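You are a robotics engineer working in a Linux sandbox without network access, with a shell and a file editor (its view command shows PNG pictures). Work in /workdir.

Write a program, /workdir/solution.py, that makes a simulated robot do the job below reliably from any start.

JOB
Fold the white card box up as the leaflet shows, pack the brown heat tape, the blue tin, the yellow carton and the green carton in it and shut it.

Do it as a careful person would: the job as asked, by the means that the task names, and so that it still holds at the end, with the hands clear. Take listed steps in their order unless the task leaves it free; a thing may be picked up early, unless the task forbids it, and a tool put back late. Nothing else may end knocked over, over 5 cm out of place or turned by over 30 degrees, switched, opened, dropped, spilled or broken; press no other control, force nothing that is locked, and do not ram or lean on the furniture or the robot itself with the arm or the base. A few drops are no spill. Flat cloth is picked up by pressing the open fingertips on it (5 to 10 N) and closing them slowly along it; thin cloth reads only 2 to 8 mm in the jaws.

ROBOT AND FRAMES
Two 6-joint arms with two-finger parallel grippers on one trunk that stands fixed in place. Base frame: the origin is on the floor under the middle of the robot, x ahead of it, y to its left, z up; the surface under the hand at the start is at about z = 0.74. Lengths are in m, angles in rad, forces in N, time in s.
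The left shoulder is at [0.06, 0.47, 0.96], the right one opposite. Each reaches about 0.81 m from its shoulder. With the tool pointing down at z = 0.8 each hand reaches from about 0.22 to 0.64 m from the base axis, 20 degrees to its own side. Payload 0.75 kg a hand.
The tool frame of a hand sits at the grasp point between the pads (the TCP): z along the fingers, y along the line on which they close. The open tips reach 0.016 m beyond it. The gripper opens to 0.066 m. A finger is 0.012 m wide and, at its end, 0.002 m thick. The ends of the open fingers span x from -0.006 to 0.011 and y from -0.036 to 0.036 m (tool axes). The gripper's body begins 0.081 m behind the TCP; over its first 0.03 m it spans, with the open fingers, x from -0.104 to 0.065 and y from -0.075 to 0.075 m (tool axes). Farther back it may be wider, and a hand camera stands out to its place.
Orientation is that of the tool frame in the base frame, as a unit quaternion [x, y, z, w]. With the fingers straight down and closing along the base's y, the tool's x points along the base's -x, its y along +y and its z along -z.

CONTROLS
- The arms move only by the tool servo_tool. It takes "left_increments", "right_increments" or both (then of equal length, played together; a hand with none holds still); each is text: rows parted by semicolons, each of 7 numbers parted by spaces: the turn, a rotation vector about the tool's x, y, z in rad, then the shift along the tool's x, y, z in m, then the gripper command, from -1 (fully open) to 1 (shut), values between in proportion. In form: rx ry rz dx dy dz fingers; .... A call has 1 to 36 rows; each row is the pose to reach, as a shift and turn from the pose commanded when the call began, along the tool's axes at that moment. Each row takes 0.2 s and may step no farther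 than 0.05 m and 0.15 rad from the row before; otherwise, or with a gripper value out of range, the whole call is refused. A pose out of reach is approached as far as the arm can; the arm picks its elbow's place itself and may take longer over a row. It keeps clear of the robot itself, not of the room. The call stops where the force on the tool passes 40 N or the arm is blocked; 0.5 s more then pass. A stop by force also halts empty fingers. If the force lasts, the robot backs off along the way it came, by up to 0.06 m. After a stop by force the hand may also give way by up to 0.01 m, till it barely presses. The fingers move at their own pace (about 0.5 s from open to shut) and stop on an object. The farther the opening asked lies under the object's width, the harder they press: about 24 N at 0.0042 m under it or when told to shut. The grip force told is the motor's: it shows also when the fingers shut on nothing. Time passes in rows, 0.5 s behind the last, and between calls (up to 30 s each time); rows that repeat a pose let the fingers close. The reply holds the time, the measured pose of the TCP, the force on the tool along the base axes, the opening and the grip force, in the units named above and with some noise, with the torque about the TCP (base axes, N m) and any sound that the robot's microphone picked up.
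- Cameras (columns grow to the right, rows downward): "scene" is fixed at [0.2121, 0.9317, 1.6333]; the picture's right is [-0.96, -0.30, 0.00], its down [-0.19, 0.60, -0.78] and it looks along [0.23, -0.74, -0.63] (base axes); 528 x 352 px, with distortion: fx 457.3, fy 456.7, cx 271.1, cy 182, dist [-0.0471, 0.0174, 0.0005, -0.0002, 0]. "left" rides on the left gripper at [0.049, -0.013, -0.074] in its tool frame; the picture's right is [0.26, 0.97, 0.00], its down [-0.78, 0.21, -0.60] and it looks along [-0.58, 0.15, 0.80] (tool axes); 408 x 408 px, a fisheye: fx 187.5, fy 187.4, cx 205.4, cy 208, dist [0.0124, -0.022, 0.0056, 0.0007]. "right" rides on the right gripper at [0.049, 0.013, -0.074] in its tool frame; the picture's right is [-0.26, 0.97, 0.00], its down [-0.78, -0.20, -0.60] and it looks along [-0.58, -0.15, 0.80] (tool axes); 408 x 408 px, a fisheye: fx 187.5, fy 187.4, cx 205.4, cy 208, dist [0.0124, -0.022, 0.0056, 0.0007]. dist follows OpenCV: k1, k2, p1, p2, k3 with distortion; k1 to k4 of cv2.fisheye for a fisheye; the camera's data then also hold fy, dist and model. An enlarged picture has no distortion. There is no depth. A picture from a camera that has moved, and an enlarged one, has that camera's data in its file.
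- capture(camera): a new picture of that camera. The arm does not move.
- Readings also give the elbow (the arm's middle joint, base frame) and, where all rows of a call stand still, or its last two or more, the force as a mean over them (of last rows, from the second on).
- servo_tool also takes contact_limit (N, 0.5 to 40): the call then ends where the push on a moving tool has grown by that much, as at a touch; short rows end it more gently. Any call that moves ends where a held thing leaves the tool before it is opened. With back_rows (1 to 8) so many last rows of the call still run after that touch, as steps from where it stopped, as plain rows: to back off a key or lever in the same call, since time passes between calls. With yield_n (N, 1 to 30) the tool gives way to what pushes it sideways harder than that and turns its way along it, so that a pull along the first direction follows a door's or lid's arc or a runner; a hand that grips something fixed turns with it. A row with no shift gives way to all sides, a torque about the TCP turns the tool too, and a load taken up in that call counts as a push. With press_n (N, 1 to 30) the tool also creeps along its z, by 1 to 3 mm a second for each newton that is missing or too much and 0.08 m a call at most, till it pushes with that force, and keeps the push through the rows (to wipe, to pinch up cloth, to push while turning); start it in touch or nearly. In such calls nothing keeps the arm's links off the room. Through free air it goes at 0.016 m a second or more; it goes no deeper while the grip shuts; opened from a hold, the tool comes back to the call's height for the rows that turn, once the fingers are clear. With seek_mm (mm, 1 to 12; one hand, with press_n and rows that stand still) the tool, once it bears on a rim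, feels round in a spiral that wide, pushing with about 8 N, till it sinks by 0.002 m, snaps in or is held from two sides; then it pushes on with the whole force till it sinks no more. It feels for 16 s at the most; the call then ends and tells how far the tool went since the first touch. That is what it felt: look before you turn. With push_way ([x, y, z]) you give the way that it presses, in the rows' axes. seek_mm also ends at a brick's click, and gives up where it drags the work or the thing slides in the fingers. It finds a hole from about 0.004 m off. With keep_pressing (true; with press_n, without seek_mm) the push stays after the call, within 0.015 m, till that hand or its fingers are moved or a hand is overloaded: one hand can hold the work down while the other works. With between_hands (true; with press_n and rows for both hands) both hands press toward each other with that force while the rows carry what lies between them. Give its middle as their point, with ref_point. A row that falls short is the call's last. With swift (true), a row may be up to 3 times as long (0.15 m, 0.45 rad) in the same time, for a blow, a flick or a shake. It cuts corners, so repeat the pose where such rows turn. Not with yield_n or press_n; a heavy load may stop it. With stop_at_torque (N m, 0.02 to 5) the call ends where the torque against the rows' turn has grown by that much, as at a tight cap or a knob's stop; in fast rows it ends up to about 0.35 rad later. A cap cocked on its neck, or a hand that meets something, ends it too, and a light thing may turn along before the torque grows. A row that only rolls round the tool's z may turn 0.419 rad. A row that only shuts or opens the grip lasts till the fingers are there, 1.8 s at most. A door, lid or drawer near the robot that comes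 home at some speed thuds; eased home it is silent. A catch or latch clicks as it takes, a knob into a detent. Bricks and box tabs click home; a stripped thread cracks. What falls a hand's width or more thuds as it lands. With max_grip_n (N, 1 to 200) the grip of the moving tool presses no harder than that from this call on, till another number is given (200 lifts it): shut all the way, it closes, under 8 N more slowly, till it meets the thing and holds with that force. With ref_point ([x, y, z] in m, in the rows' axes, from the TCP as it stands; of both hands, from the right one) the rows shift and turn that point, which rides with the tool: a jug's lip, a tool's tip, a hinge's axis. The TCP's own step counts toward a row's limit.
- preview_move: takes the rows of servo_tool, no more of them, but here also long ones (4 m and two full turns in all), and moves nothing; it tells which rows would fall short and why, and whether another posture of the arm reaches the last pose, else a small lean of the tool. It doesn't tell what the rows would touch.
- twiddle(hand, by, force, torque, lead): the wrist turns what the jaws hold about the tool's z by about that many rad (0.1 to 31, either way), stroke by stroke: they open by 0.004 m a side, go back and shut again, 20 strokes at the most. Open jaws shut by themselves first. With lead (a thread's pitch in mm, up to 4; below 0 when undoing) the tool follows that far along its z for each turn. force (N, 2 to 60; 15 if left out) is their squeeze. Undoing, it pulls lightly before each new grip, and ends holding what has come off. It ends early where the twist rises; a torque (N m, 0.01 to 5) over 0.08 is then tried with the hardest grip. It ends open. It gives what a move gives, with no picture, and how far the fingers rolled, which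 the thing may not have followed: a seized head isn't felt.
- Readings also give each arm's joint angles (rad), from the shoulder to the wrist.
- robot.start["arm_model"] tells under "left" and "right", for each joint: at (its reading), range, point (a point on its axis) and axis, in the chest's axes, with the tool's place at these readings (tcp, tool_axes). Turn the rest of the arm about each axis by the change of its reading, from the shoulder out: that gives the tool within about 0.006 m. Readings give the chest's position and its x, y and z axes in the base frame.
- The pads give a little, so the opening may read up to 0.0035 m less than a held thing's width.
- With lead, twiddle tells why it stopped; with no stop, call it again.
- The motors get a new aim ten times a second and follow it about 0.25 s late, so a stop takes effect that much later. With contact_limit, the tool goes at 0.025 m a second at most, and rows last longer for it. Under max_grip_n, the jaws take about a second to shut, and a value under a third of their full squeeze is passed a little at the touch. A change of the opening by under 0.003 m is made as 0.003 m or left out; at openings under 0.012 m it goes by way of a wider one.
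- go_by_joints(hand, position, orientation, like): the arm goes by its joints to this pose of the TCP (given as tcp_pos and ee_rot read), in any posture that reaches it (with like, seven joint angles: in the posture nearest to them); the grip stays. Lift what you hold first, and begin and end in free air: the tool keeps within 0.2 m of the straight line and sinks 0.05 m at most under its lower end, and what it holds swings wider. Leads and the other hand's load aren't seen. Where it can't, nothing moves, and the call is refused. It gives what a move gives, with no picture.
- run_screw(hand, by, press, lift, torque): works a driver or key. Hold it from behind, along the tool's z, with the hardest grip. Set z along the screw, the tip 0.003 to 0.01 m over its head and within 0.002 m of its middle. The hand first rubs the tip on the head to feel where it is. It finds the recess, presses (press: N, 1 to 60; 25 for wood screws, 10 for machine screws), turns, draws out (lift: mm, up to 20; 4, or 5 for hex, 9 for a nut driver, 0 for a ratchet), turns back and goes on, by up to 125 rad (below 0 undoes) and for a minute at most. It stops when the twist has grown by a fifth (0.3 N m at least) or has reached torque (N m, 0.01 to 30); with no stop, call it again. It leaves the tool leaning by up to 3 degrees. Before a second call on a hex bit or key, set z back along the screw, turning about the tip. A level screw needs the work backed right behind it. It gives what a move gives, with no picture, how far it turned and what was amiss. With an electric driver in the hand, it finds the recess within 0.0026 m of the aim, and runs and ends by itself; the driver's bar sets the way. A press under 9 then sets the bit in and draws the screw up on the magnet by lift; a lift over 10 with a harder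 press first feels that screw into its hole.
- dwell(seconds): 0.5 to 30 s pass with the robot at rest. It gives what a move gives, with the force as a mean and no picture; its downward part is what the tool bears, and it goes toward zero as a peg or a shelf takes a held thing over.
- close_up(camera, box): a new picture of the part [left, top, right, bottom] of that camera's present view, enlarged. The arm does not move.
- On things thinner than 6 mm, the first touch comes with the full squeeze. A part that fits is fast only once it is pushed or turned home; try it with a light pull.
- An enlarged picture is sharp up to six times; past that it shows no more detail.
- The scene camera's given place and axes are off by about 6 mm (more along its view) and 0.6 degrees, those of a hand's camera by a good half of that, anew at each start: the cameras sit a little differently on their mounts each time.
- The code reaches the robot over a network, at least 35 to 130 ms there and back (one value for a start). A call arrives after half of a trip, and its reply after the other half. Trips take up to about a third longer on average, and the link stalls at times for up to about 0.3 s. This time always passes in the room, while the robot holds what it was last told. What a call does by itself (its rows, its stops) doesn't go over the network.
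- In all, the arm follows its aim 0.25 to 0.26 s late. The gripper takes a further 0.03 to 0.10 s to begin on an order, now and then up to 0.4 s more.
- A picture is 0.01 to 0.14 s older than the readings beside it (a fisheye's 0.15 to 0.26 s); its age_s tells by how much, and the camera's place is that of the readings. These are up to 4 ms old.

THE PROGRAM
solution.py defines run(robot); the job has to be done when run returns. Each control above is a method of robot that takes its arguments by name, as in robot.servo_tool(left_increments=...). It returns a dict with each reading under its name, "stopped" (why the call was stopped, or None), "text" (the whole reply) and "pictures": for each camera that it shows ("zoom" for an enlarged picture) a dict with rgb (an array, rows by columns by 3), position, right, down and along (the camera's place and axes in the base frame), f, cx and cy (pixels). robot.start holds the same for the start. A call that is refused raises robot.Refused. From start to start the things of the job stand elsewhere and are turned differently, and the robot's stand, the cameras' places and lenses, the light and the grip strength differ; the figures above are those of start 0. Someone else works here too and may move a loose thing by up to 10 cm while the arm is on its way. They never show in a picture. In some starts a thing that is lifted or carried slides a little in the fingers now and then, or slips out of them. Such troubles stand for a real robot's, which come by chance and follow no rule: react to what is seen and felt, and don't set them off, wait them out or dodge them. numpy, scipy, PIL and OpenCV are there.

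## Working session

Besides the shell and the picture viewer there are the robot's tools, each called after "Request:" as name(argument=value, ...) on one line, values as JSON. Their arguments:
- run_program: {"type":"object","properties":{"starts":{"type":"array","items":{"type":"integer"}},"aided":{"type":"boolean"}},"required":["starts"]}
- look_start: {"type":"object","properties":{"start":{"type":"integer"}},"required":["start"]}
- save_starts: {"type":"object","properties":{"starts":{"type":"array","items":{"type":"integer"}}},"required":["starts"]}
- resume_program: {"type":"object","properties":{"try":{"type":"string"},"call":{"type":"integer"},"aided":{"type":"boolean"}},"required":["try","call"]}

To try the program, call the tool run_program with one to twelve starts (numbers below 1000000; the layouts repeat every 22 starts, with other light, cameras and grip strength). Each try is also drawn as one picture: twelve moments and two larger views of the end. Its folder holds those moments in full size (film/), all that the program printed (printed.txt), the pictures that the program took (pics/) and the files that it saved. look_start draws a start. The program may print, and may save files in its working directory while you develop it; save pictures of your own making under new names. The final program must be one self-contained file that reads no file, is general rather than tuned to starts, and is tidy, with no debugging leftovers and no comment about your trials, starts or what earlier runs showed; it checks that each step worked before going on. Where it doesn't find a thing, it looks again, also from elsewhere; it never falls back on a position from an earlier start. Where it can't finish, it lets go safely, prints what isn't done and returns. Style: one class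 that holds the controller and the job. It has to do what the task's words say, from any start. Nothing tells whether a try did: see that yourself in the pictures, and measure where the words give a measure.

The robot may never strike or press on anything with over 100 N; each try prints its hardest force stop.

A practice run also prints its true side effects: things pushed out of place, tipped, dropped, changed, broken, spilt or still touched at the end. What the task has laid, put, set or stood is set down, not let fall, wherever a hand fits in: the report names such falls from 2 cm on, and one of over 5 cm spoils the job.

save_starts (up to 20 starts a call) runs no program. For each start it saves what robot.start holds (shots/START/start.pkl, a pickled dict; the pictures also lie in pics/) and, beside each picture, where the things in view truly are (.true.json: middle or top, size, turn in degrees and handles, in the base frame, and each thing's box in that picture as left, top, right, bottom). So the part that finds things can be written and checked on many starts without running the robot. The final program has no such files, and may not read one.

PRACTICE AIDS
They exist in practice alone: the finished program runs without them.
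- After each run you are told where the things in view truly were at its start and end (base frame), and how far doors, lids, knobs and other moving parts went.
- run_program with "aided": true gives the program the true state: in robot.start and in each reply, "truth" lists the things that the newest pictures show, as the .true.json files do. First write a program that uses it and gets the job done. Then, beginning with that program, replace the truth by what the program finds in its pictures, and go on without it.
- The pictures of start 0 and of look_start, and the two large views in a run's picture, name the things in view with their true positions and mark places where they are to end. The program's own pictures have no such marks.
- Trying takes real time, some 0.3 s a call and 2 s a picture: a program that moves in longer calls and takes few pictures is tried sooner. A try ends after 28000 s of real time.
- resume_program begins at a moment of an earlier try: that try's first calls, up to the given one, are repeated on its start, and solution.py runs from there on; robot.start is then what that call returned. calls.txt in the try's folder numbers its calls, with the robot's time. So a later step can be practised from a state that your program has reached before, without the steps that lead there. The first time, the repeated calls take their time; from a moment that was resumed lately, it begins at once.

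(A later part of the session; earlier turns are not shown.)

Request:
resume_program(try="034_start7", call=66, aided=true)

```text
start 7: the program ran to its end; ended at 280 s after 79 calls; force stops 0; side effects: none; picture: runs/035_start7/film.png
truly, at the start (base frame, m): white card box middle [0.401, 0.051, 0.741], turned 175.0 degrees; brown heat tape middle [0.572, 0.182, 0.748], turned -19.0 degrees; white card box inside top [0.401, 0.05, 0.743], turned 175.0 degrees; blue tin middle [0.584, 0.081, 0.748], turned -91.0 degrees; yellow carton middle [0.565, -0.011, 0.748], turned -175.0 degrees; green carton middle [0.591, -0.101, 0.748], turned 74.0 degrees; white card box right lid wing middle [0.295, -0.119, 0.741], turned to 0.0 degrees (shut 90.0, open 0.0); white card box lid middle [0.386, -0.124, 0.741], turned to 0.0 degrees (shut 90.0, open 0.0); white card box lid flap middle [0.379, -0.205, 0.741], turned to 0.0 degrees (shut 90.0, open 0.0); white card box right back ear middle [0.293, -0.03, 0.741], turned to 0.0 degrees (shut 90.0, open 0.0); white card box back wall middle [0.393, -0.039, 0.741], turned to -0.0 degrees (shut 90.0, open 0.0); brass thumb nut middle [0.325, -0.313, 0.773], turned -90.0 degrees; white card box right front ear middle [0.309, 0.151, 0.741], turned to 0.0 degrees (shut 90.0, open 0.0); white card box left lid wing middle [0.476, -0.135, 0.741], turned to 0.0 degrees (shut 90.0, open 0.0); white card box wall top middle [0.411, 0.164, 0.741], turned to 0.0 degrees (shut 90.0, open 0.0); white card box front wall middle [0.409, 0.142, 0.741], turned to -0.0 degrees (shut 90.0, open 0.0)
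truly, at the end (base frame, m): white card box middle [0.396, 0.044, 0.741], turned 176.0 degrees; brown heat tape middle [0.572, 0.182, 0.748], turned -19.0 degrees; white card box inside top [0.396, 0.043, 0.743], turned 176.0 degrees; blue tin middle [0.584, 0.081, 0.748], turned -91.0 degrees; yellow carton middle [0.565, -0.011, 0.748], turned -175.0 degrees; green carton middle [0.591, -0.101, 0.748], turned 74.0 degrees; white card box inner wall middle [0.403, 0.132, 0.792], turned to 63.5 degrees (shut 90.0, open 0.0); white card box wall top middle [0.403, 0.141, 0.774], turned to 10.3 degrees (shut 90.0, open 0.0); white card box front wall middle [0.402, 0.128, 0.756], turned to 51.2 degrees (shut 90.0, open 0.0); white card box right back ear middle [0.328, -0.02, 0.764], turned to 86.9 degrees (shut 90.0, open 0.0); white card box back wall middle [0.389, -0.046, 0.742], turned to 0.0 degrees (shut 90.0, open 0.0); white card box left back ear middle [0.453, -0.031, 0.763], turned to 83.8 degrees (shut 90.0, open 0.0); white card box left front ear middle [0.462, 0.11, 0.764], turned to 85.5 degrees (shut 90.0, open 0.0); white card box right front ear middle [0.34, 0.122, 0.764], turned to 78.8 degrees (shut 90.0, open 0.0); white card box right side middle [0.311, 0.051, 0.76], turned to 80.0 degrees (shut 90.0, open 0.0); white card box left side middle [0.48, 0.038, 0.76], turned to 81.8 degrees (shut 90.0, open 0.0)
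truly, parts that move: white card box right lid wing turns from 90 (shut) to 0 (open) degrees: 0 at the start, 0 to 0 on the way, 0 at the end; white card box lid turns from 90 (shut) to 0 (open) degrees: 0 at the start, -0.4 to 0 on the way, -0.2 at the end; white card box lid flap turns from 90 (shut) to 0 (open) degrees: 0 at the start, 0 to 0 on the way, 0 at the end; white card box right back ear turns from 90 (shut) to 0 (open) degrees: 0 at the start, -14.1 to 165.1 on the way, 86.9 at the end; white card box back wall turns from 90 (shut) to 0 (open) degrees: -0 at the start, -0 to 0.9 on the way, 0 at the end; white card box right front ear turns from 90 (shut) to 0 (open) degrees: 0 at the start, -14.1 to 125.8 on the way, 78.8 at the end; white card box left lid wing turns from 90 (shut) to 0 (open) degrees: 0 at the start, 0 to 0.1 on the way, 0.1 at the end; white card box wall top turns from 90 (shut) to 0 (open) degrees: 0 at the start, 0 to 18.1 on the way, 10.3 at the end
#73 over 388 52 -4 | side+ 79 | back ear+ 160
#75 rest 388 53 -4 fit 0.68 | side+ 75 | back ear+ 84
#78 over 388 53 -4 | side- 78 | back ear- 165
#80 rest 389 54 -4 fit 0.78 | side- 73 | back ear- 87
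#89 over 389 54 -4 | side+ 78 | front ear+ 162
#91 rest 389 54 -4 fit 0.72 | front ear+ 86 | front ear- ~1
#94 over 389 54 -4 (T 394 48 -4 tilt 0) | side- 82 | front ear- 126
#96 rest 395 48 -5 fit 0.75 | front ear- 67
#99 pushed 395 48 -5 | side- 93
#101 squared 395 47 -4 fit 0.77 | side- 82
#104 pushed 395 47 -4 | side+ 92 | front ear- ~68
#106 squared 394 48 -4 fit 0.61 | side+ 84 | front ear- 67
CHECKPOINT ears call 108
#116 levered 393 45 -4 fit 0.88 | top 3 | inner 9
#123 over 393 45 -4 | front 91 | top 15 | inner 24 | side- 73 | front ear+ 97 | front ear- 94
#125 rest 394 44 -4 fit 0.67 | front 46 | top 5 | inner 12 | front ear+ 86 | front ear- 71
CHECKPOINT raised call 125
   #127 down l w 39.6/0N miss [-3.2 -3.2  4.9] F [-3.1 -1.9 13.9]
#128 down 394 44 -4 | front 92 | top 16 | inner 75 | side+ 82 | front ear+ 99 | front ear- 94
   #129 (87, 30, 110) l w 32.5/2N miss [-3.0 -4.8 12.9] F [-5.7 -4.4 21.1]
#130 pinch 394 44 -4 | front 88 | top 14 | inner 88 | front ear+ 89 | front ear- 89
   #131 (89, 32, 112) l w 24.1/15N miss [-2.6 -2.1 13.4] F [-9.3  1.7 20.7]
#132 pinch 394 44 -4 | inner 93 | side- 75
   #133 (90, 42, 118) l w 20.6/16N miss [-2.3 -5.0 16.7] F [-5.5  4.2 23.0]
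#134 pinch 394 44 -4 | front 92 | inner 95 | side- 76 | front ear+ 99 | front ear- 93
   #135 (90, 60, 112) l w 18.7/28N miss [-1.8 -5.7 18.9] F [-8.3  4.7 25.9]
#136 pinch 394 44 -4 | inner 100 | front ear+ 95
   #137 (90, 80, 100) l w 16.6/33N miss [-1.5 -6.2 21.5] F [-6.3  3.1 30.9]
#138 pinch 394 44 -4 | top 12 | inner 104 | side- 78 | front ear- 92
   #139 shut l w 13.3/22N miss [-0.6 -5.0 21.5] F [-7.0  5.7 30.6]
#140 shut 394 44 -4 | inner 110 | side- 80 | front ear+ 93
#143 rest 394 42 -5 fit 0.78 | front 51 | top 10 | inner 64 | front ear+ 86 | front ear- 79
CHECKPOINT end call 145
```

```bash
cd /workdir; ls; wc -l src/*.py; cat mk.sh
```

```text
__pycache__
dev
exp
mk.sh
pics
runs
shots
solution.py
src
start0
tmp
  311 src/a_base.py
  360 src/b_ctrl.py
  250 src/c_job.py
  131 src/dev.py
 1052 total
#!/bin/bash
# mk.sh exp.py [checkpoint.pkl]: builds a development solution.py
cd /workdir
cat src/[a-c]_*.py src/dev.py > solution.py
if [ -n "$2" ]; then python3 -c "
import sys,zlib,base64
print('import zlib,base64\nCK=zlib.decompress(base64.b64decode(%r))'%base64.b64encode(zlib.compress(open('$2','rb').read())))" >> solution.py; fi
cat $1 >> solution.py
python3 -m py_compile solution.py
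```

```bash
cd /workdir; cat src/a_base.py
```

```text
import time
from types import SimpleNamespace

import cv2
import numpy as np
from scipy.spatial.transform import Rotation

MM, DEG = 1e-3, np.pi / 180
X, Y, Z = np.eye(3)
HANDS = ('left', 'right')
OTHER = {'left': 'right', 'right': 'left'}
TABLE_Z = 0.74


# ---------------------------------------------------------------- poses

def unit(v):
    v = np.asarray(v, float)
    return v / np.linalg.norm(v)


def turn(vector):
    return cv2.Rodrigues(np.asarray(vector, float))[0]


def rotvec(T):
    return Rotation.from_matrix(T[:3, :3]).as_rotvec()


def pose(R=None, p=(0, 0, 0)):
    T = np.eye(4)
    if R is not None:
        T[:3, :3] = R
    T[:3, 3] = p
    return T


def shift(v):
    return pose(None, v)


def inv(T):
    return pose(T[:3, :3].T, -T[:3, :3].T @ T[:3, 3])


def apply(T, points):
    return np.asarray(points, float) @ T[:3, :3].T + T[:3, 3]


def about(point, axis, angle):
    R = turn(np.asarray(axis, float) * angle)
    return pose(R, point - R @ point)


def gap(A, B):
    """Shift and turn that lead from pose A to pose B."""
    return np.r_[B[:3, 3] - A[:3, 3], rotvec(B @ inv(A))]


def blend(A, B, t):
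    g = t * gap(A, B)
    return pose(turn(g[3:]) @ A[:3, :3], A[:3, 3] + g[:3])


def axes(z, x):
    """Tool axes with the fingers along z and the camera's side of the hand towards x."""
    z = unit(z)
    x = unit(x - z * np.dot(x, z))
    return np.c_[x, np.cross(z, x), z]


def wrap(angle):
    return (angle + np.pi) % (2 * np.pi) - np.pi


# ---------------------------------------------------------------- arms

JOINTS = [0, 1, 3, 4, 5, 6]
STIFFNESS = np.array([48, 200, 205, 20, 37, 14.0])
JAW_MAX = 66 * MM
TIP = np.array([3.6, 0, 16]) * MM


def make_arm(model, chest):
    at, limits, point, axis = (np.array(model[key], float)[JOINTS] for key in ('at', 'range', 'point', 'axis'))
    tool = pose(Rotation.from_matrix(np.array(model['tool_axes']).T).as_matrix(), model['tcp'])
    return SimpleNamespace(at=at, limits=limits, point=apply(chest, point), tool=chest @ tool,
                           axis=np.array([unit(chest[:3, :3] @ a) for a in axis]))


def forward(arm, q):
    """Tool pose, Jacobian and the joints' places at these joint angles."""
    T, directions, points = np.eye(4), [], []
    for point, axis, angle in zip(arm.point, arm.axis, q - arm.at):
        directions.append(T[:3, :3] @ axis)
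        points.append(T[:3, :3] @ point + T[:3, 3])
        T = T @ about(point, axis, angle)
    T, directions, points = T @ arm.tool, np.array(directions), np.array(points)
    return T, np.vstack([np.cross(directions, T[:3, 3] - points).T, directions.T]), points


def servo_lag(arm, q, sense):
    """How far each joint's aim has to lead it, against sag and against friction in the given sense."""
    T, _, points = forward(arm, q)
    out = np.array([np.cos(q[0]) * X + np.sin(q[0]) * np.cross(arm.axis[0], X)])[0]
    levers = (np.array([points[2], points[3], points[4], T[:3, 3]]) - points[1]) @ out
    load = levers @ (6.4, 4.4, 5.9, 3.2)
    sag = np.array([0, 0.73 - 0.16 * load, 0.08, 0, 0, 0])
    return (sag + sense * np.array([0.26, 0.26 + 0.06 * load, 0.38, 0.12, 0.12, 0.25])) * DEG


def finger_corners(side, opening):
    """Corners of one finger in the tool's axes."""
    rings = ((16, -1.3, 8.5, 0, 2), (-36, -19.3, 19.4, 4.9, 24), (-50, -30, 30, 6, 27), (-81, -22, 22, 6, 27))
    return np.array([(x * MM, side * (opening / 2 + y * MM), z * MM)
                     for z, *edge in rings for x in edge[:2] for y in edge[2:]])


def finger_rims(opening):
    """Points on the fingertips' outline as the hand's camera sees it, with the direction of each."""
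    points, directions = [], []
    for s in (1, -1):
        near, far = (np.array([x * MM, s * opening / 2, 16 * MM]) for x in (8.5, -1.3))
        for start, way, first, last, sense in ((near + s * 2 * MM * Y, (0.21, s * 0.42, -1), 2, 26, s),
                                               (far, (-0.346, s * 0.095, -1), 2, 40, -s), (near, -X, 1.5, 8.3, -s)):
            points += [start + np.array(way) * t * MM for t in np.linspace(first, last, 14)]
            directions += [sense * unit(way)] * 14
    return np.array(points), np.array(directions)


# ---------------------------------------------------------------- cameras

def make_view(picture):
    rgb = np.asarray(picture['rgb'])
    frame = Rotation.from_matrix(np.c_[picture['right'], picture['down'], picture['along']]).as_matrix()
    return SimpleNamespace(rgb=rgb, size=np.array(rgb.shape[1::-1]), told=pose(frame, picture['position']),
                           f=np.array([picture['f'], picture.get('fy', picture['f'])]),
                           centre=np.array([picture['cx'], picture['cy']]),
                           dist=np.asarray(picture.get('dist', np.zeros(5)), float),
                           fisheye=picture.get('model') == 'fisheye')


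def project(view, camera, points):
    P = apply(inv(camera), points)
    k, xy = view.dist, P[..., :2]
    if view.fisheye:
        r = np.maximum(np.linalg.norm(xy, axis=-1, keepdims=True), 1e-9)
        a = np.arctan2(r, P[..., 2:])
        b = np.minimum(a, 1.4) ** 2
        xy = xy / r * a * (1 + b * (k[0] + b * (k[1] + b * (k[2] + b * k[3]))))
    else:
        xy = xy / np.maximum(P[..., 2:], 1e-3)
        r2 = np.minimum((xy ** 2).sum(-1, keepdims=True), 1.5)
        xy = xy * (1 + r2 * (k[0] + r2 * (k[1] + r2 * k[4]))) + 2 * xy * (xy @ k[[3, 2]])[..., None] + r2 * k[[3, 2]]
    return xy * view.f + view.centre


def project_with_slope(view, camera, points):
    pixels = project(view, camera, points)
    return pixels, np.stack([(project(view, camera, points + 1e-5 * e) - pixels) / 1e-5 for e in (X, Y, Z)], 2)


def shows(view, pixels, margin=3):
    inside = ((pixels > margin) & (pixels < view.size - 1 - margin)).all(-1)
    if view.fisheye:
        inside &= np.linalg.norm(pixels - view.centre, axis=-1) < 0.5 * view.size[0] + 10 - margin
    return inside


def sample(image, pixels):
    pixels = np.atleast_3d(pixels[None])[0] if pixels.ndim == 3 else pixels[None]
    values = cv2.remap(image, pixels[..., 0].astype(np.float32), pixels[..., 1].astype(np.float32), cv2.INTER_LINEAR,
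                       borderMode=cv2.BORDER_REPLICATE)
    return values


def find_falls(image, pixels, normals, reach, least, either=False):
    """Along each normal: the offset in pixels of the likeliest fall in the image, and its depth (0 for none)."""
    most = np.ceil(np.max(reach)) + 2
    offsets = np.arange(-most, most + 0.1, 0.5)
    along = normals[:, ::-1] * (1, -1)
    profile = sum(sample(image, (pixels + k * along)[:, None] + normals[:, None] * offsets[:, None]) for k in (-1, 0, 1)) / 3
    fall, offsets = profile[:, :-4] - profile[:, 4:], offsets[3:-3]
    fall = np.where(np.reshape(either, (-1, 1)), np.abs(fall), fall)
    left, mid, right = fall[:, :-2], fall[:, 1:-1], fall[:, 2:]
    reach = np.reshape(reach, (-1, 1))
    peak = (mid >= left) & (mid > right) & (mid > least) & (np.abs(offsets) <= reach)
    rows, best = np.arange(len(pixels)), (peak * np.minimum(mid, 4 * least) * np.exp(-(offsets / reach) ** 2)).argmax(1)
    a, b, c = left[rows, best], mid[rows, best], right[rows, best]
    return offsets[best] + 0.25 * np.clip((c - a) / np.maximum(2 * b - a - c, 1e-6), -1, 1), b * peak[rows, best]


# ---------------------------------------------------------------- the box

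CARD = 2.8 * MM
SIDE_U, END_V, EAR_V, WALL = 81.6 * MM, 71.6 * MM, 68.4 * MM, 38 * MM


def blank_panels():
    """name: (parent, point on its crease, way out from the crease, outline), in mm on the flat blank.

    u runs across the blank, v from the lid to the front wall; a name that ends in + lies at positive u."""
    def both(half):
        return half + [(-u, v) for u, v in reversed(half)]

    panels = {
        'base': (None, (0, 0), (0, 1), both([(81.6, -71.6), (81.6, 71.6)])),
        'front': ('base', (0, 71.6), (0, 1), both([(82.3, 71.6), (82.3, 109.7)])),
        'top': ('front', (0, 109.7), (0, 1), both([(78.2, 109.7), (78.2, 116.4)])),
        'inner': ('top', (0, 116.4), (0, 1), both([(78.2, 116.4), (75.2, 151.5)])),
        'back': ('base', (0, -71.6), (0, -1), both([(81.3, -109.7), (81.3, -71.6)])),
        'lid': ('back', (0, -109.7), (0, -1), both([(77.3, -242.6), (77.3, -109.7)])),
        'flap': ('lid', (0, -242.6), (0, -1), both([(60.3, -271.9), (71.8, -242.6)])),
    }
    half = {
        'side': ('base', (81.6, 0), (1, 0), [(81.6, -68.4), (118.6, -68.4), (118.6, 68.4), (81.6, 68.4)]),
        'front ear': ('side', (100, 68.4), (0, 1),
                      [(84.1, 68.4), (116.8, 68.4), (116.8, 96.6), (106.8, 116.4), (84.1, 116.4)]),
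        'back ear': ('side', (100, -68.4), (0, -1),
                     [(84.1, -113.2), (106.8, -113.2), (116.8, -93.2), (116.8, -68.4), (84.1, -68.4)]),
        'wing': ('lid', (77.3, -176), (1, 0), [(77.3, -235), (106.6, -223.9), (106.6, -148), (101, -136.9),
                                               (94.7, -127.7), (88.4, -120.6), (83, -116.9), (77.3, -115.8)]),
    }
    for name, (parent, point, way, outline) in half.items():
        for s, mark in ((1, '+'), (-1, '-')):
            panels[name + mark] = (parent + mark if parent == 'side' else parent, (s * point[0], point[1]),
                                   (s * way[0], way[1]), [(s * u, v) for u, v in outline[::s]])
    return panels


def make_panels():
    """The box as rigid panels on creases; its frame sits in the middle of the base's thickness."""
    drawn = blank_panels()
    names = list(drawn)
    P = SimpleNamespace(names=names, index={name: i for i, name in enumerate(names)})
    P.parent = [P.index.get(p[0]) for p in drawn.values()]
    P.pivot = np.array([[*p[1], 0] for p in drawn.values()]) * MM
    P.way = np.array([[*p[2], 0] for p in drawn.values()], float)
    P.axis = np.cross(P.way, Z)
    P.outline = [np.array(p[3]) * MM for p in drawn.values()]
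    P.outward = [np.array([unit((b - a)[::-1] * (1, -1)) for a, b in zip(o, np.roll(o, -1, 0))]) for o in P.outline]
    P.moved_by = np.zeros((len(names),) * 2)
    for i in range(1, len(names)):
        P.moved_by[i] = P.moved_by[P.parent[i]]
        P.moved_by[i, i] = 1
    return P


PANELS = make_panels()


def covers(i, points, grow=0.0):
    outward = PANELS.outward[i]
    return (points[:, :2] @ outward.T - (PANELS.outline[i] * outward).sum(1) < grow).all(1)


def make_rims():
    """Points along the panels' rims on the flat blank; those on a crease name the panel that turns about it."""
    lines = [(i, a, b) for i, o in enumerate(PANELS.outline) for a, b in zip(o, np.roll(o, -1, 0))]
    for u in (26.4, -62.6):
        slot = np.array([(u, 62.6), (u, 67.2), (u + 36.2, 67.2), (u + 36.2, 62.6)]) * MM
        lines += [(0, a, b) for a, b in zip(slot, np.roll(slot, -1, 0))]
        lines.append((PANELS.index['inner'], np.array([u + 33, 154.5]) * MM, np.array([u + 3, 154.5]) * MM))
    rims = []
    for i, a, b in lines:
        along, n = unit(b - a), max(1, int(np.linalg.norm(b - a) / (4 * MM)))
        for p in a + (b - a) * ((np.arange(n) + 0.5) / n)[:, None]:
            beyond = (p + 0.5 * MM * along[::-1] * (1, -1))[None]
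            across = [j for j in range(len(PANELS.names)) if j != i and covers(j, beyond)[0]]
            crease = 0 if not across else i if PANELS.parent[i] == across[0] else across[0]
            if not (0.15 < p[1] < 0.153 and 0.025 < abs(p[0]) < 0.064):
                rims.append([i, crease, *p, 0, *along, 0])
    rims = np.array(rims)
    return SimpleNamespace(panel=rims[:, 0].astype(int), crease=rims[:, 1].astype(int), at=rims[:, 2:5], along=rims[:, 5:])


RIMS = make_rims()


def panel_frames(box, folds):
    """For each panel, the map from the flat blank to where it is now."""
    frames = [box]
    for i in range(1, len(PANELS.names)):
        frames.append(frames[PANELS.parent[i]] @ about(PANELS.pivot[i], PANELS.axis[i], folds[i]))
    return np.array(frames)


def hidden_by_box(frames, eye, points, own=None, grow=0.5 * MM):
    hidden = np.zeros(len(points), bool)
    for i, frame in enumerate(frames):
        back = inv(frame)
        e, p = apply(back, eye), apply(back, points)
        for w in (-0.45 * CARD, 0.45 * CARD):
            t = (w - e[2]) / (p[:, 2] - e[2] + 1e-12)
            hidden |= (t > 0) & (t < 0.998) & covers(i, e + t[:, None] * (p - e), grow) & (own != i)
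    return hidden


def seen_rims(frames, eye, only=None):
    """The visible cut rims of the faces that look at the eye: places, directions along and outward, panels."""
    pick = RIMS.crease == 0
    if only is not None:
        pick = pick & only[RIMS.panel]
    panel = RIMS.panel[pick]
    R = frames[panel, :3, :3]
    points = np.einsum('nij,nj->ni', R, RIMS.at[pick]) + frames[panel, :3, 3]
    height = ((eye - points) * R[:, :, 2]).sum(1)
    points = points + np.sign(height)[:, None] * R[:, :, 2] * CARD / 2
    along = np.einsum('nij,nj->ni', R, RIMS.along[pick])
    seen = ~hidden_by_box(frames, eye, points, panel) & (np.abs(height) > 0.04 * np.linalg.norm(eye - points, axis=1))
    return points[seen], along[seen], np.cross(along, R[:, :, 2])[seen], panel[seen]
```

```bash
cd /workdir; cat src/b_ctrl.py
```

```text
# ---------------------------------------------------------------- what is estimated from pictures

def make_state():
    """Slots of the estimated state, and the spread of each before anything is seen."""
    spreads = {'box': [0.5, 0.5, 0.2 * MM, 0.1 * DEG, 0.1 * DEG, 3], 'folds': [0.3 * DEG] * len(PANELS.names),
               'scene': [7 * MM] * 3 + [0.6 * DEG] * 3, 'jitter': [0.3 * MM] * 3 + [0.08 * DEG] * 3}
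    for hand in HANDS:
        spreads[hand] = [0.8 * DEG] * 3 + [1.8 * DEG] * 3 + [4 * MM] * 3 + [0.2 * DEG] * 3 + [2 * MM] * 2
        spreads[hand + ' mount'] = [3.5 * MM] * 3 + [0.35 * DEG] * 3
    ends = np.cumsum([len(s) for s in spreads.values()])
    slots = {name: np.arange(end - len(s), end) for (name, s), end in zip(spreads.items(), ends)}
    return slots, np.concatenate(list(spreads.values()))


SLOT, SPREAD = make_state()


def nudged(T, by):
    return pose(turn(by[3:]) @ T[:3, :3], T[:3, 3] + by[:3])


class Trouble(Exception):
    pass


class Stopped(Trouble):
    pass


class BoxPacker:

    def __init__(self, robot):
        self.robot = robot
        start = robot.start
        chest = pose(Rotation.from_matrix(np.array(start['chest axes']).T).as_matrix(), start['chest position'])
        self.arm = {h: make_arm(start['arm_model'][h], chest) for h in HANDS}
        self.x, self.cov = np.zeros(len(SPREAD)), np.diag(SPREAD ** 2)
        self.q, self.opening, self.aim, self.plan, self.asked = {}, {}, {}, {}, {}
        self.sense, self.rested, self.trim, self.push = {}, {}, {}, {}
        self.take(start)
        self.mount = {}
        for h in HANDS:
            self.start_from_rest(h)
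            self.mount[h] = inv(self.aim[h]) @ make_view(start['pictures'][h]).told

    # ------------------------------------------------------------ kinematics with the estimated errors

    def take(self, reply):
        """Keep a reply; the joint angles are refined with the steadier reading of the tool."""
        self.reply = reply
        for h in HANDS:
            told = pose(Rotation.from_quat(reply[h + '_ee_rot']).as_matrix(), reply[h + '_tcp_pos'])
            self.q[h] = self.joints_near(h, told, np.array(reply[h + '_joint angles'])[JOINTS])
            self.opening[h] = max(reply[h + '_grip_width'], 0)

    def joints_near(self, hand, told, q):
        T, J, _ = forward(self.arm[hand], q)
        weight = np.array([1 / (0.2 * MM)] * 3 + [1 / (0.06 * DEG)] * 3) ** 2
        return q + np.linalg.solve(J.T @ (J * weight[:, None]) + np.eye(6) / (0.06 * DEG) ** 2, J.T @ (weight * gap(T, told)))

    def true_tool(self, hand, q, x=None):
        errors = (self.x if x is None else x)[SLOT[hand]]
        T, J, points = forward(self.arm[hand], q + errors[:6])
        T[:3, 3] += errors[6:9] + errors[12] * unit(points[2] - points[1]) + errors[13] * unit(points[4] - points[2])
        return about(np.array([0.35, 0, TABLE_Z]), errors[9:12], 1) @ T, J

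    def tool(self, hand):
        return self.true_tool(hand, self.q[hand])[0]

    def solve(self, hand, target, q):
        """Joint angles near q that truly put the tool there, or None."""
        low, high = self.arm[hand].limits.T + np.array([[0.05], [-0.05]])
        low[2] = 0.3
        for _ in range(30):
            T, J = self.true_tool(hand, q)
            miss = gap(T, target)
            if np.abs(miss).max() < 3e-5:
                return q
            step = J.T @ np.linalg.solve(J @ J.T + 1e-5 * np.eye(6), miss)
            q = np.clip(q + step / max(1, np.abs(step).max() / 0.3), low, high)
        return q if np.abs(miss).max() < 1e-3 else None

    # ------------------------------------------------------------ moving

    def route(self, hand, stops, speed, q=None):
        """Rows (joint angles, opening, push) through stops of (pose, opening, push); None if one is out of reach."""
        q = self.plan[hand] if q is None else q
        last, rows = (self.true_tool(hand, q)[0], self.asked[hand], self.push[hand]), []
        for stop in stops:
            g = gap(last[0], stop[0])
            n = int(np.ceil(max(np.linalg.norm(g[:3]) / (0.2 * speed), np.linalg.norm(g[3:]) / min(0.12, 1.2 * speed), 1e-3)))
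            for t in np.arange(1, n + 1) / n:
                q = self.solve(hand, blend(last[0], stop[0], t), q)
                if q is None:
                    return None
                rows.append((q, (1 - t) * last[1] + t * stop[1], (1 - t) * last[2] + t * stop[2]))
            last = stop
        return rows

    def move(self, speed=0.06, hold=0, grip=200, braced=False, **stops):
        """Lead each named hand through its stops: a pose, or (pose, opening), or (pose, opening, push in N).

        With braced, the other hand, which holds the box down, leans against the sideways part of the push."""
        routes = {}
        for h, path in stops.items():
            full, opening = [], self.asked[h]
            for stop in path if isinstance(path, list) else [path]:
                stop = stop if isinstance(stop, tuple) else (stop,)
                opening = stop[1] if len(stop) > 1 and stop[1] is not None else opening
                full.append((stop[0], opening, np.asarray(stop[2], float) if len(stop) > 2 else np.zeros(3)))
            routes[h] = self.route(h, full, speed)
            if routes[h] is None:
                raise Trouble(f'the {h} hand cannot reach a place')
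        if braced:
            other = OTHER[h]
            routes[other] = [(self.plan[other], self.asked[other], np.r_[-0.6 * push[:2], self.push[other][2]])
                             for _, _, push in routes[h]]
        self.play(routes, hold, max_grip_n=grip)

    def play(self, routes, hold=0, **options):
        count = max(len(rows) for rows in routes.values())
        aims = {}
        for h, rows in routes.items():
            aims[h] = []
            for q, opening, push in rows + rows[-1:] * (count - len(rows)):
                bend = forward(self.arm[h], q)[1][:3].T @ push / STIFFNESS
                travel = q + bend / 4 - self.rested[h]
                moving = np.abs(travel) > 0.06 * DEG
                self.sense[h] = np.where(moving, np.sign(travel), self.sense[h])
                self.rested[h] = self.rested[h] + moving * travel
                lead = servo_lag(self.arm[h], q, self.sense[h]) + bend + self.trim[h]
                aims[h].append((forward(self.arm[h], q + lead)[0], opening))
            self.plan[h], self.asked[h], self.push[h] = rows[-1]
        steps, last = [], {h: self.aim[h] for h in aims}
        for k in range(count):
            sizes = [np.linalg.norm(gap(last[h], aims[h][k][0]).reshape(2, 3), axis=1) / (0.048, 0.145) for h in aims]
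            n = max(1, int(np.ceil(np.max(sizes))))
            steps += [{h: (blend(last[h], aims[h][k][0], (i + 1) / n), aims[h][k][1]) for h in aims} for i in range(n)]
            last = {h: aims[h][k][0] for h in aims}
        steps += steps[-1:] * hold
        for first in range(0, len(steps), 36):
            text = {}
            for h in aims:
                rows = [(inv(self.aim[h]) @ step[h][0], 1 - 2 * np.clip(step[h][1] / JAW_MAX, 0, 1)) for step in steps[first:first + 36]]
                text[h + '_increments'] = '; '.join(' '.join('%.6f' % v for v in (*rotvec(D), *D[:3, 3], grip)) for D, grip in rows)
                self.aim[h] = steps[first:first + 36][-1][h][0]
            self.take(self.robot.servo_tool(**text, **options))
            self.after_call(aims)
            if self.reply['stopped'] or 'short' in self.reply['text']:
                for h in aims:
                    self.start_from_rest(h)
                raise Stopped(self.reply['stopped'] or 'a move fell short')

    def start_from_rest(self, hand):
        self.aim[hand] = forward(self.arm[hand], self.q[hand])[0]
        self.plan[hand], self.rested[hand], self.asked[hand] = self.q[hand], self.q[hand], self.opening[hand]
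        self.sense[hand], self.trim[hand], self.push[hand] = np.zeros(6), np.zeros(6), np.zeros(3)

    def after_call(self, aims):
        pass

    def joints_for(self, hand, target):
        """The joint angles for a pose with the elbow up and the wrist bent the usual way, or None."""
        wrist = apply(target, -0.2 * Z) - self.arm[hand].point[1]
        waist = self.arm[hand].at[0] + np.sign(self.arm[hand].axis[0, 2]) * wrap(
            np.arctan2(wrist[1], wrist[0]) - np.arctan2(*(self.arm[hand].point[4] - self.arm[hand].point[1])[1::-1]))
        for swing, roll in ((0, 0), (0, 2), (0, -2), (1.3, 0), (-1.3, 0), (1.3, -2), (-1.3, 2), (2.3, -2), (-2.3, 2)):
            q = self.solve(hand, target, np.array([waist, 0.5, 1.4, swing, 1.0, roll]))
            if q is not None and q[4] > 0:
                return q
        return None

    def travel(self, speed=0.2, hold=0, **stops):
        """Swing each named hand through free air by its joints; stops as for move."""
        routes = {}
        for h, path in stops.items():
            q, opening, routes[h] = self.plan[h], self.asked[h], []
            for stop in path if isinstance(path, list) else [path]:
                target, width = stop if isinstance(stop, tuple) else (stop, opening)
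                end = self.joints_for(h, target)
                if end is None:
                    raise Trouble(f'the {h} hand cannot reach a place')
                shifted = np.linalg.norm(gap(forward(self.arm[h], q)[0], target)[:3])
                n = int(np.ceil(max(shifted / (0.2 * speed), np.abs(end - q).max() / 0.12, 1e-3)))
                routes[h] += [(q + t * (end - q), opening + t * (width - opening), np.zeros(3)) for t in np.arange(1, n + 1) / n]
                q, opening = end, width
        self.play(routes, hold, max_grip_n=200)

    def miss(self, hand):
        """Shift from where the fingertips are planned to be to where they are."""
        return apply(self.tool(hand), TIP) - apply(self.true_tool(hand, self.plan[hand])[0], TIP)

    def settle(self, *hands, within=0.8 * MM, tries=2):
        """In free air: learn what the joints still lack of the plan, and make it up."""
        for _ in range(tries):
            off = [h for h in hands if np.linalg.norm(self.miss(h)) > within]
            if not off:
                return
            for h in off:
                lack = self.plan[h] - self.q[h]
                sense = np.where(np.abs(lack) > 0.06 * DEG, np.sign(lack), self.sense[h])
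                self.trim[h] += np.clip(lack, -DEG, DEG)
                self.sense[h] = sense
            self.play({h: [(self.plan[h], self.asked[h], self.push[h])] for h in off}, hold=1)

    def jaws(self, hold=1, **openings):
        self.play({h: [(self.plan[h], opening, self.push[h])] for h, opening in openings.items()}, hold)

    # ------------------------------------------------------------ seeing

    def box(self, x=None):
        b = (self.x if x is None else x)[SLOT['box']]
        return pose(turn(Z * b[5]) @ turn((b[3], b[4], 0)), (b[0], b[1], TABLE_Z + CARD / 2 + b[2]))

    def frames(self):
        return panel_frames(self.box(), self.x[SLOT['folds']])

    def fold(self, name):
        return self.x[SLOT['folds'][PANELS.index[name]]]

    def loosen(self, slots, spread):
        self.cov[slots, slots] += np.square(spread)

    def forget(self, slots, value, spread):
        slots = np.atleast_1d(slots)
        self.cov[slots, :] = self.cov[:, slots] = 0
        self.x[slots], self.cov[slots, slots] = value, np.square(spread)

    def expect(self, name, angle, spread):
        self.forget(SLOT['folds'][PANELS.index[name]], angle * DEG, spread * DEG)

    def box_may_have_slid(self, by=3 * MM):
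        self.loosen(SLOT['box'][[0, 1, 5]], np.array([by, by, by / 0.12]))

    def camera(self, view, x=None):
        x = self.x if x is None else x
        if view.name == 'scene':
            return nudged(view.told, x[SLOT['scene']])
        mount = nudged(self.mount[view.name], x[SLOT[view.name + ' mount']])
        return nudged(self.true_tool(view.name, view.q, x)[0], x[SLOT['jitter']]) @ mount

    def slopes(self, function, slots):
        """How a pose that depends on the state shifts and turns with these slots."""
        T, slopes = function(self.x), np.zeros((6, len(self.x)))
        for i in slots:
            x = self.x.copy()
            x[i] += 1e-5
            slopes[:, i] = gap(T, function(x)) / 1e-5
        return slopes

    def picture(self, name, box=None):
        if box is None:
            reply = self.robot.capture(camera=name)
        else:
            reply = self.robot.close_up(camera=name, box=[int(v) for v in box])
        self.seen = reply
        return self.prepare(name, reply['pictures'][name if box is None else 'zoom'])

    def prepare(self, name, picture):
        view = make_view(picture)
        view.name = name
        if name in HANDS:
            view.q = self.joints_near(name, view.told @ inv(self.mount[name]), self.q[name])
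        view.hands = {h: (self.q[h], self.opening[h]) for h in HANDS}
        view.card = cv2.GaussianBlur(np.log(view.rgb[..., 2].astype(np.float32) + 15), (0, 0), 0.7)
        return view

    def refine(self, measure, rounds):
        """Fold a picture into the state. measure(cov) gives offsets in pixels, their slopes and their weights."""
        prior, information, cov = self.x.copy(), np.linalg.inv(self.cov), self.cov
        for k in range(rounds):
            offsets, J, weights, reach = measure(cov, k)
            step = np.zeros(len(prior))
            for _ in range(4):
                scale = np.maximum(reach / 4, 0.5)
                w = weights / (1 + ((offsets - J @ step) / scale) ** 2) / (1.5 * scale) ** 2
                H = information + J.T @ (J * w[:, None])
                step = np.linalg.solve(H, J.T @ (w * offsets) + information @ (prior - self.x))
            self.x = self.x + step
            cov = 0.3 * cov + 0.7 * np.linalg.inv(H)
        self.cov = np.linalg.inv(H)
        return offsets - J @ step, weights

    def fit_fingers(self, hand, view):
        """Find where the hand's camera sits from the outline of its own fingertips."""
        slots = SLOT[hand + ' mount']
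        points, directions = finger_rims(self.opening[hand])
        dark = cv2.GaussianBlur(-view.rgb.mean(2).astype(np.float32), (0, 0), 0.8)

        def measure(cov, k):
            mount = nudged(self.mount[hand], self.x[slots])
            pixels, G = project_with_slope(view, mount, points)
            t = np.einsum('nij,nj->ni', G, directions)
            normals = t[:, ::-1] * (1, -1) / np.linalg.norm(t, axis=1)[:, None]
            reach = np.full(len(points), (36, 24, 16, 10, 6, 4, 3)[k])
            offsets, depth = find_falls(dark, pixels, normals, reach, 12)
            g = np.einsum('ni,nij->nj', normals, G)
            J = np.zeros((len(points), len(self.x)))
            J[:, slots] = np.c_[-g, np.cross(g, points - mount[:3, 3])]
            return offsets, J, (depth > 0) * 1.0, reach

        rest, used = self.refine(measure, 7)
        return np.mean((np.abs(rest) < 1) & (used > 0))

    def hand_mask(self, view, camera):
        """Where the fingers and the other dark parts of the robot cover the picture."""
        mask = cv2.morphologyEx((view.rgb.max(2) < 60).astype(np.uint8), cv2.MORPH_OPEN, np.ones((9, 9)))
        for h, (q, opening) in view.hands.items():
            tool = self.true_tool(h, q)[0] if h != view.name else camera @ inv(nudged(self.mount[h], self.x[SLOT[h + ' mount']]))
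            for side in (1, -1):
                rings = apply(tool, finger_corners(side, opening)).reshape(4, 4, 3)
                for a, b in zip(rings, rings[1:]):
                    for t in np.linspace(0, 0.75, 4):
                        corners = np.r_[a + t * (b - a), a + (t + 0.25) * (b - a)]
                        if apply(inv(camera), corners)[:, 2].min() > 0:
                            pixels = np.clip(project(view, camera, corners), -2000, 2000).astype(np.int32)
                            cv2.fillConvexPoly(mask, cv2.convexHull(pixels), 1)
        return cv2.dilate(mask, np.ones((7, 7))).astype(np.float32)

    def rim_pixels(self, view, camera, frames, only=None):
        points, along, outward, panel = seen_rims(frames, camera[:3, 3], only)
        pixels, G = project_with_slope(view, camera, points)
        t = np.einsum('nij,nj->ni', G, along)
        length = np.linalg.norm(t, axis=1)
        normals = t[:, ::-1] * (1, -1) / length[:, None]
        normals *= np.sign((normals * np.einsum('nij,nj->ni', G, outward)).sum(1))[:, None]
        keep = shows(view, pixels)
        return points[keep], pixels[keep], normals[keep], np.einsum('ni,nij->nj', normals, G)[keep], panel[keep], length[keep]

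    def fit_box(self, view, rounds=8):
        """Fit the box's rims to a picture; gives the share of the expected rims that was found, by panel."""
        self.forget(SLOT['jitter'], 0, SPREAD[SLOT['jitter']])
        own = SLOT['scene'] if view.name == 'scene' else np.r_[SLOT[view.name], SLOT[view.name + ' mount'], SLOT['jitter']]
        eye_slopes = self.slopes(lambda x: self.camera(view, x), own)
        box_slopes = self.slopes(self.box, SLOT['box'])
        mask = self.hand_mask(view, self.camera(view))

        def measure(cov, k):
            camera, frames = self.camera(view), self.frames()
            points, pixels, normals, g, panel, length = self.rim_pixels(view, camera, frames)
            if len(points) < 5:
                raise Trouble('the box is out of view')
            J = np.c_[-g, np.cross(g, points - camera[:3, 3])] @ eye_slopes
            J -= np.c_[-g, np.cross(g, points - frames[0, :3, 3])] @ box_slopes
            hinges = np.einsum('nij,nj->ni', frames[:, :3, :3], PANELS.axis)
            pivots = np.einsum('nij,nj->ni', frames[:, :3, :3], PANELS.pivot) + frames[:, :3, 3]
            J[:, SLOT['folds']] = (np.cross(hinges, points[:, None] - pivots) * g[:, None]).sum(2) * PANELS.moved_by[panel]
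            reach = np.clip(2.5 * np.sqrt(((J @ cov) * J).sum(1)), 2, 25)
            offsets, depth = find_falls(view.card, pixels, normals, reach, 0.08)
            view.free = sample(mask, pixels)[0] == 0
            found = pixels + normals * offsets[:, None]
            usable = (depth > 0) & view.free & shows(view, found) & (sample(mask, found)[0] == 0)
            view.panel, view.pixels = panel, pixels
            return offsets, J, usable * np.minimum(1, length * 4 * MM / 3), reach

        rest, used = self.refine(measure, rounds)
        view.hit = (np.abs(rest) < 1) & (used > 0)
        return view.hit.sum() / max(view.free.sum(), 1)
```

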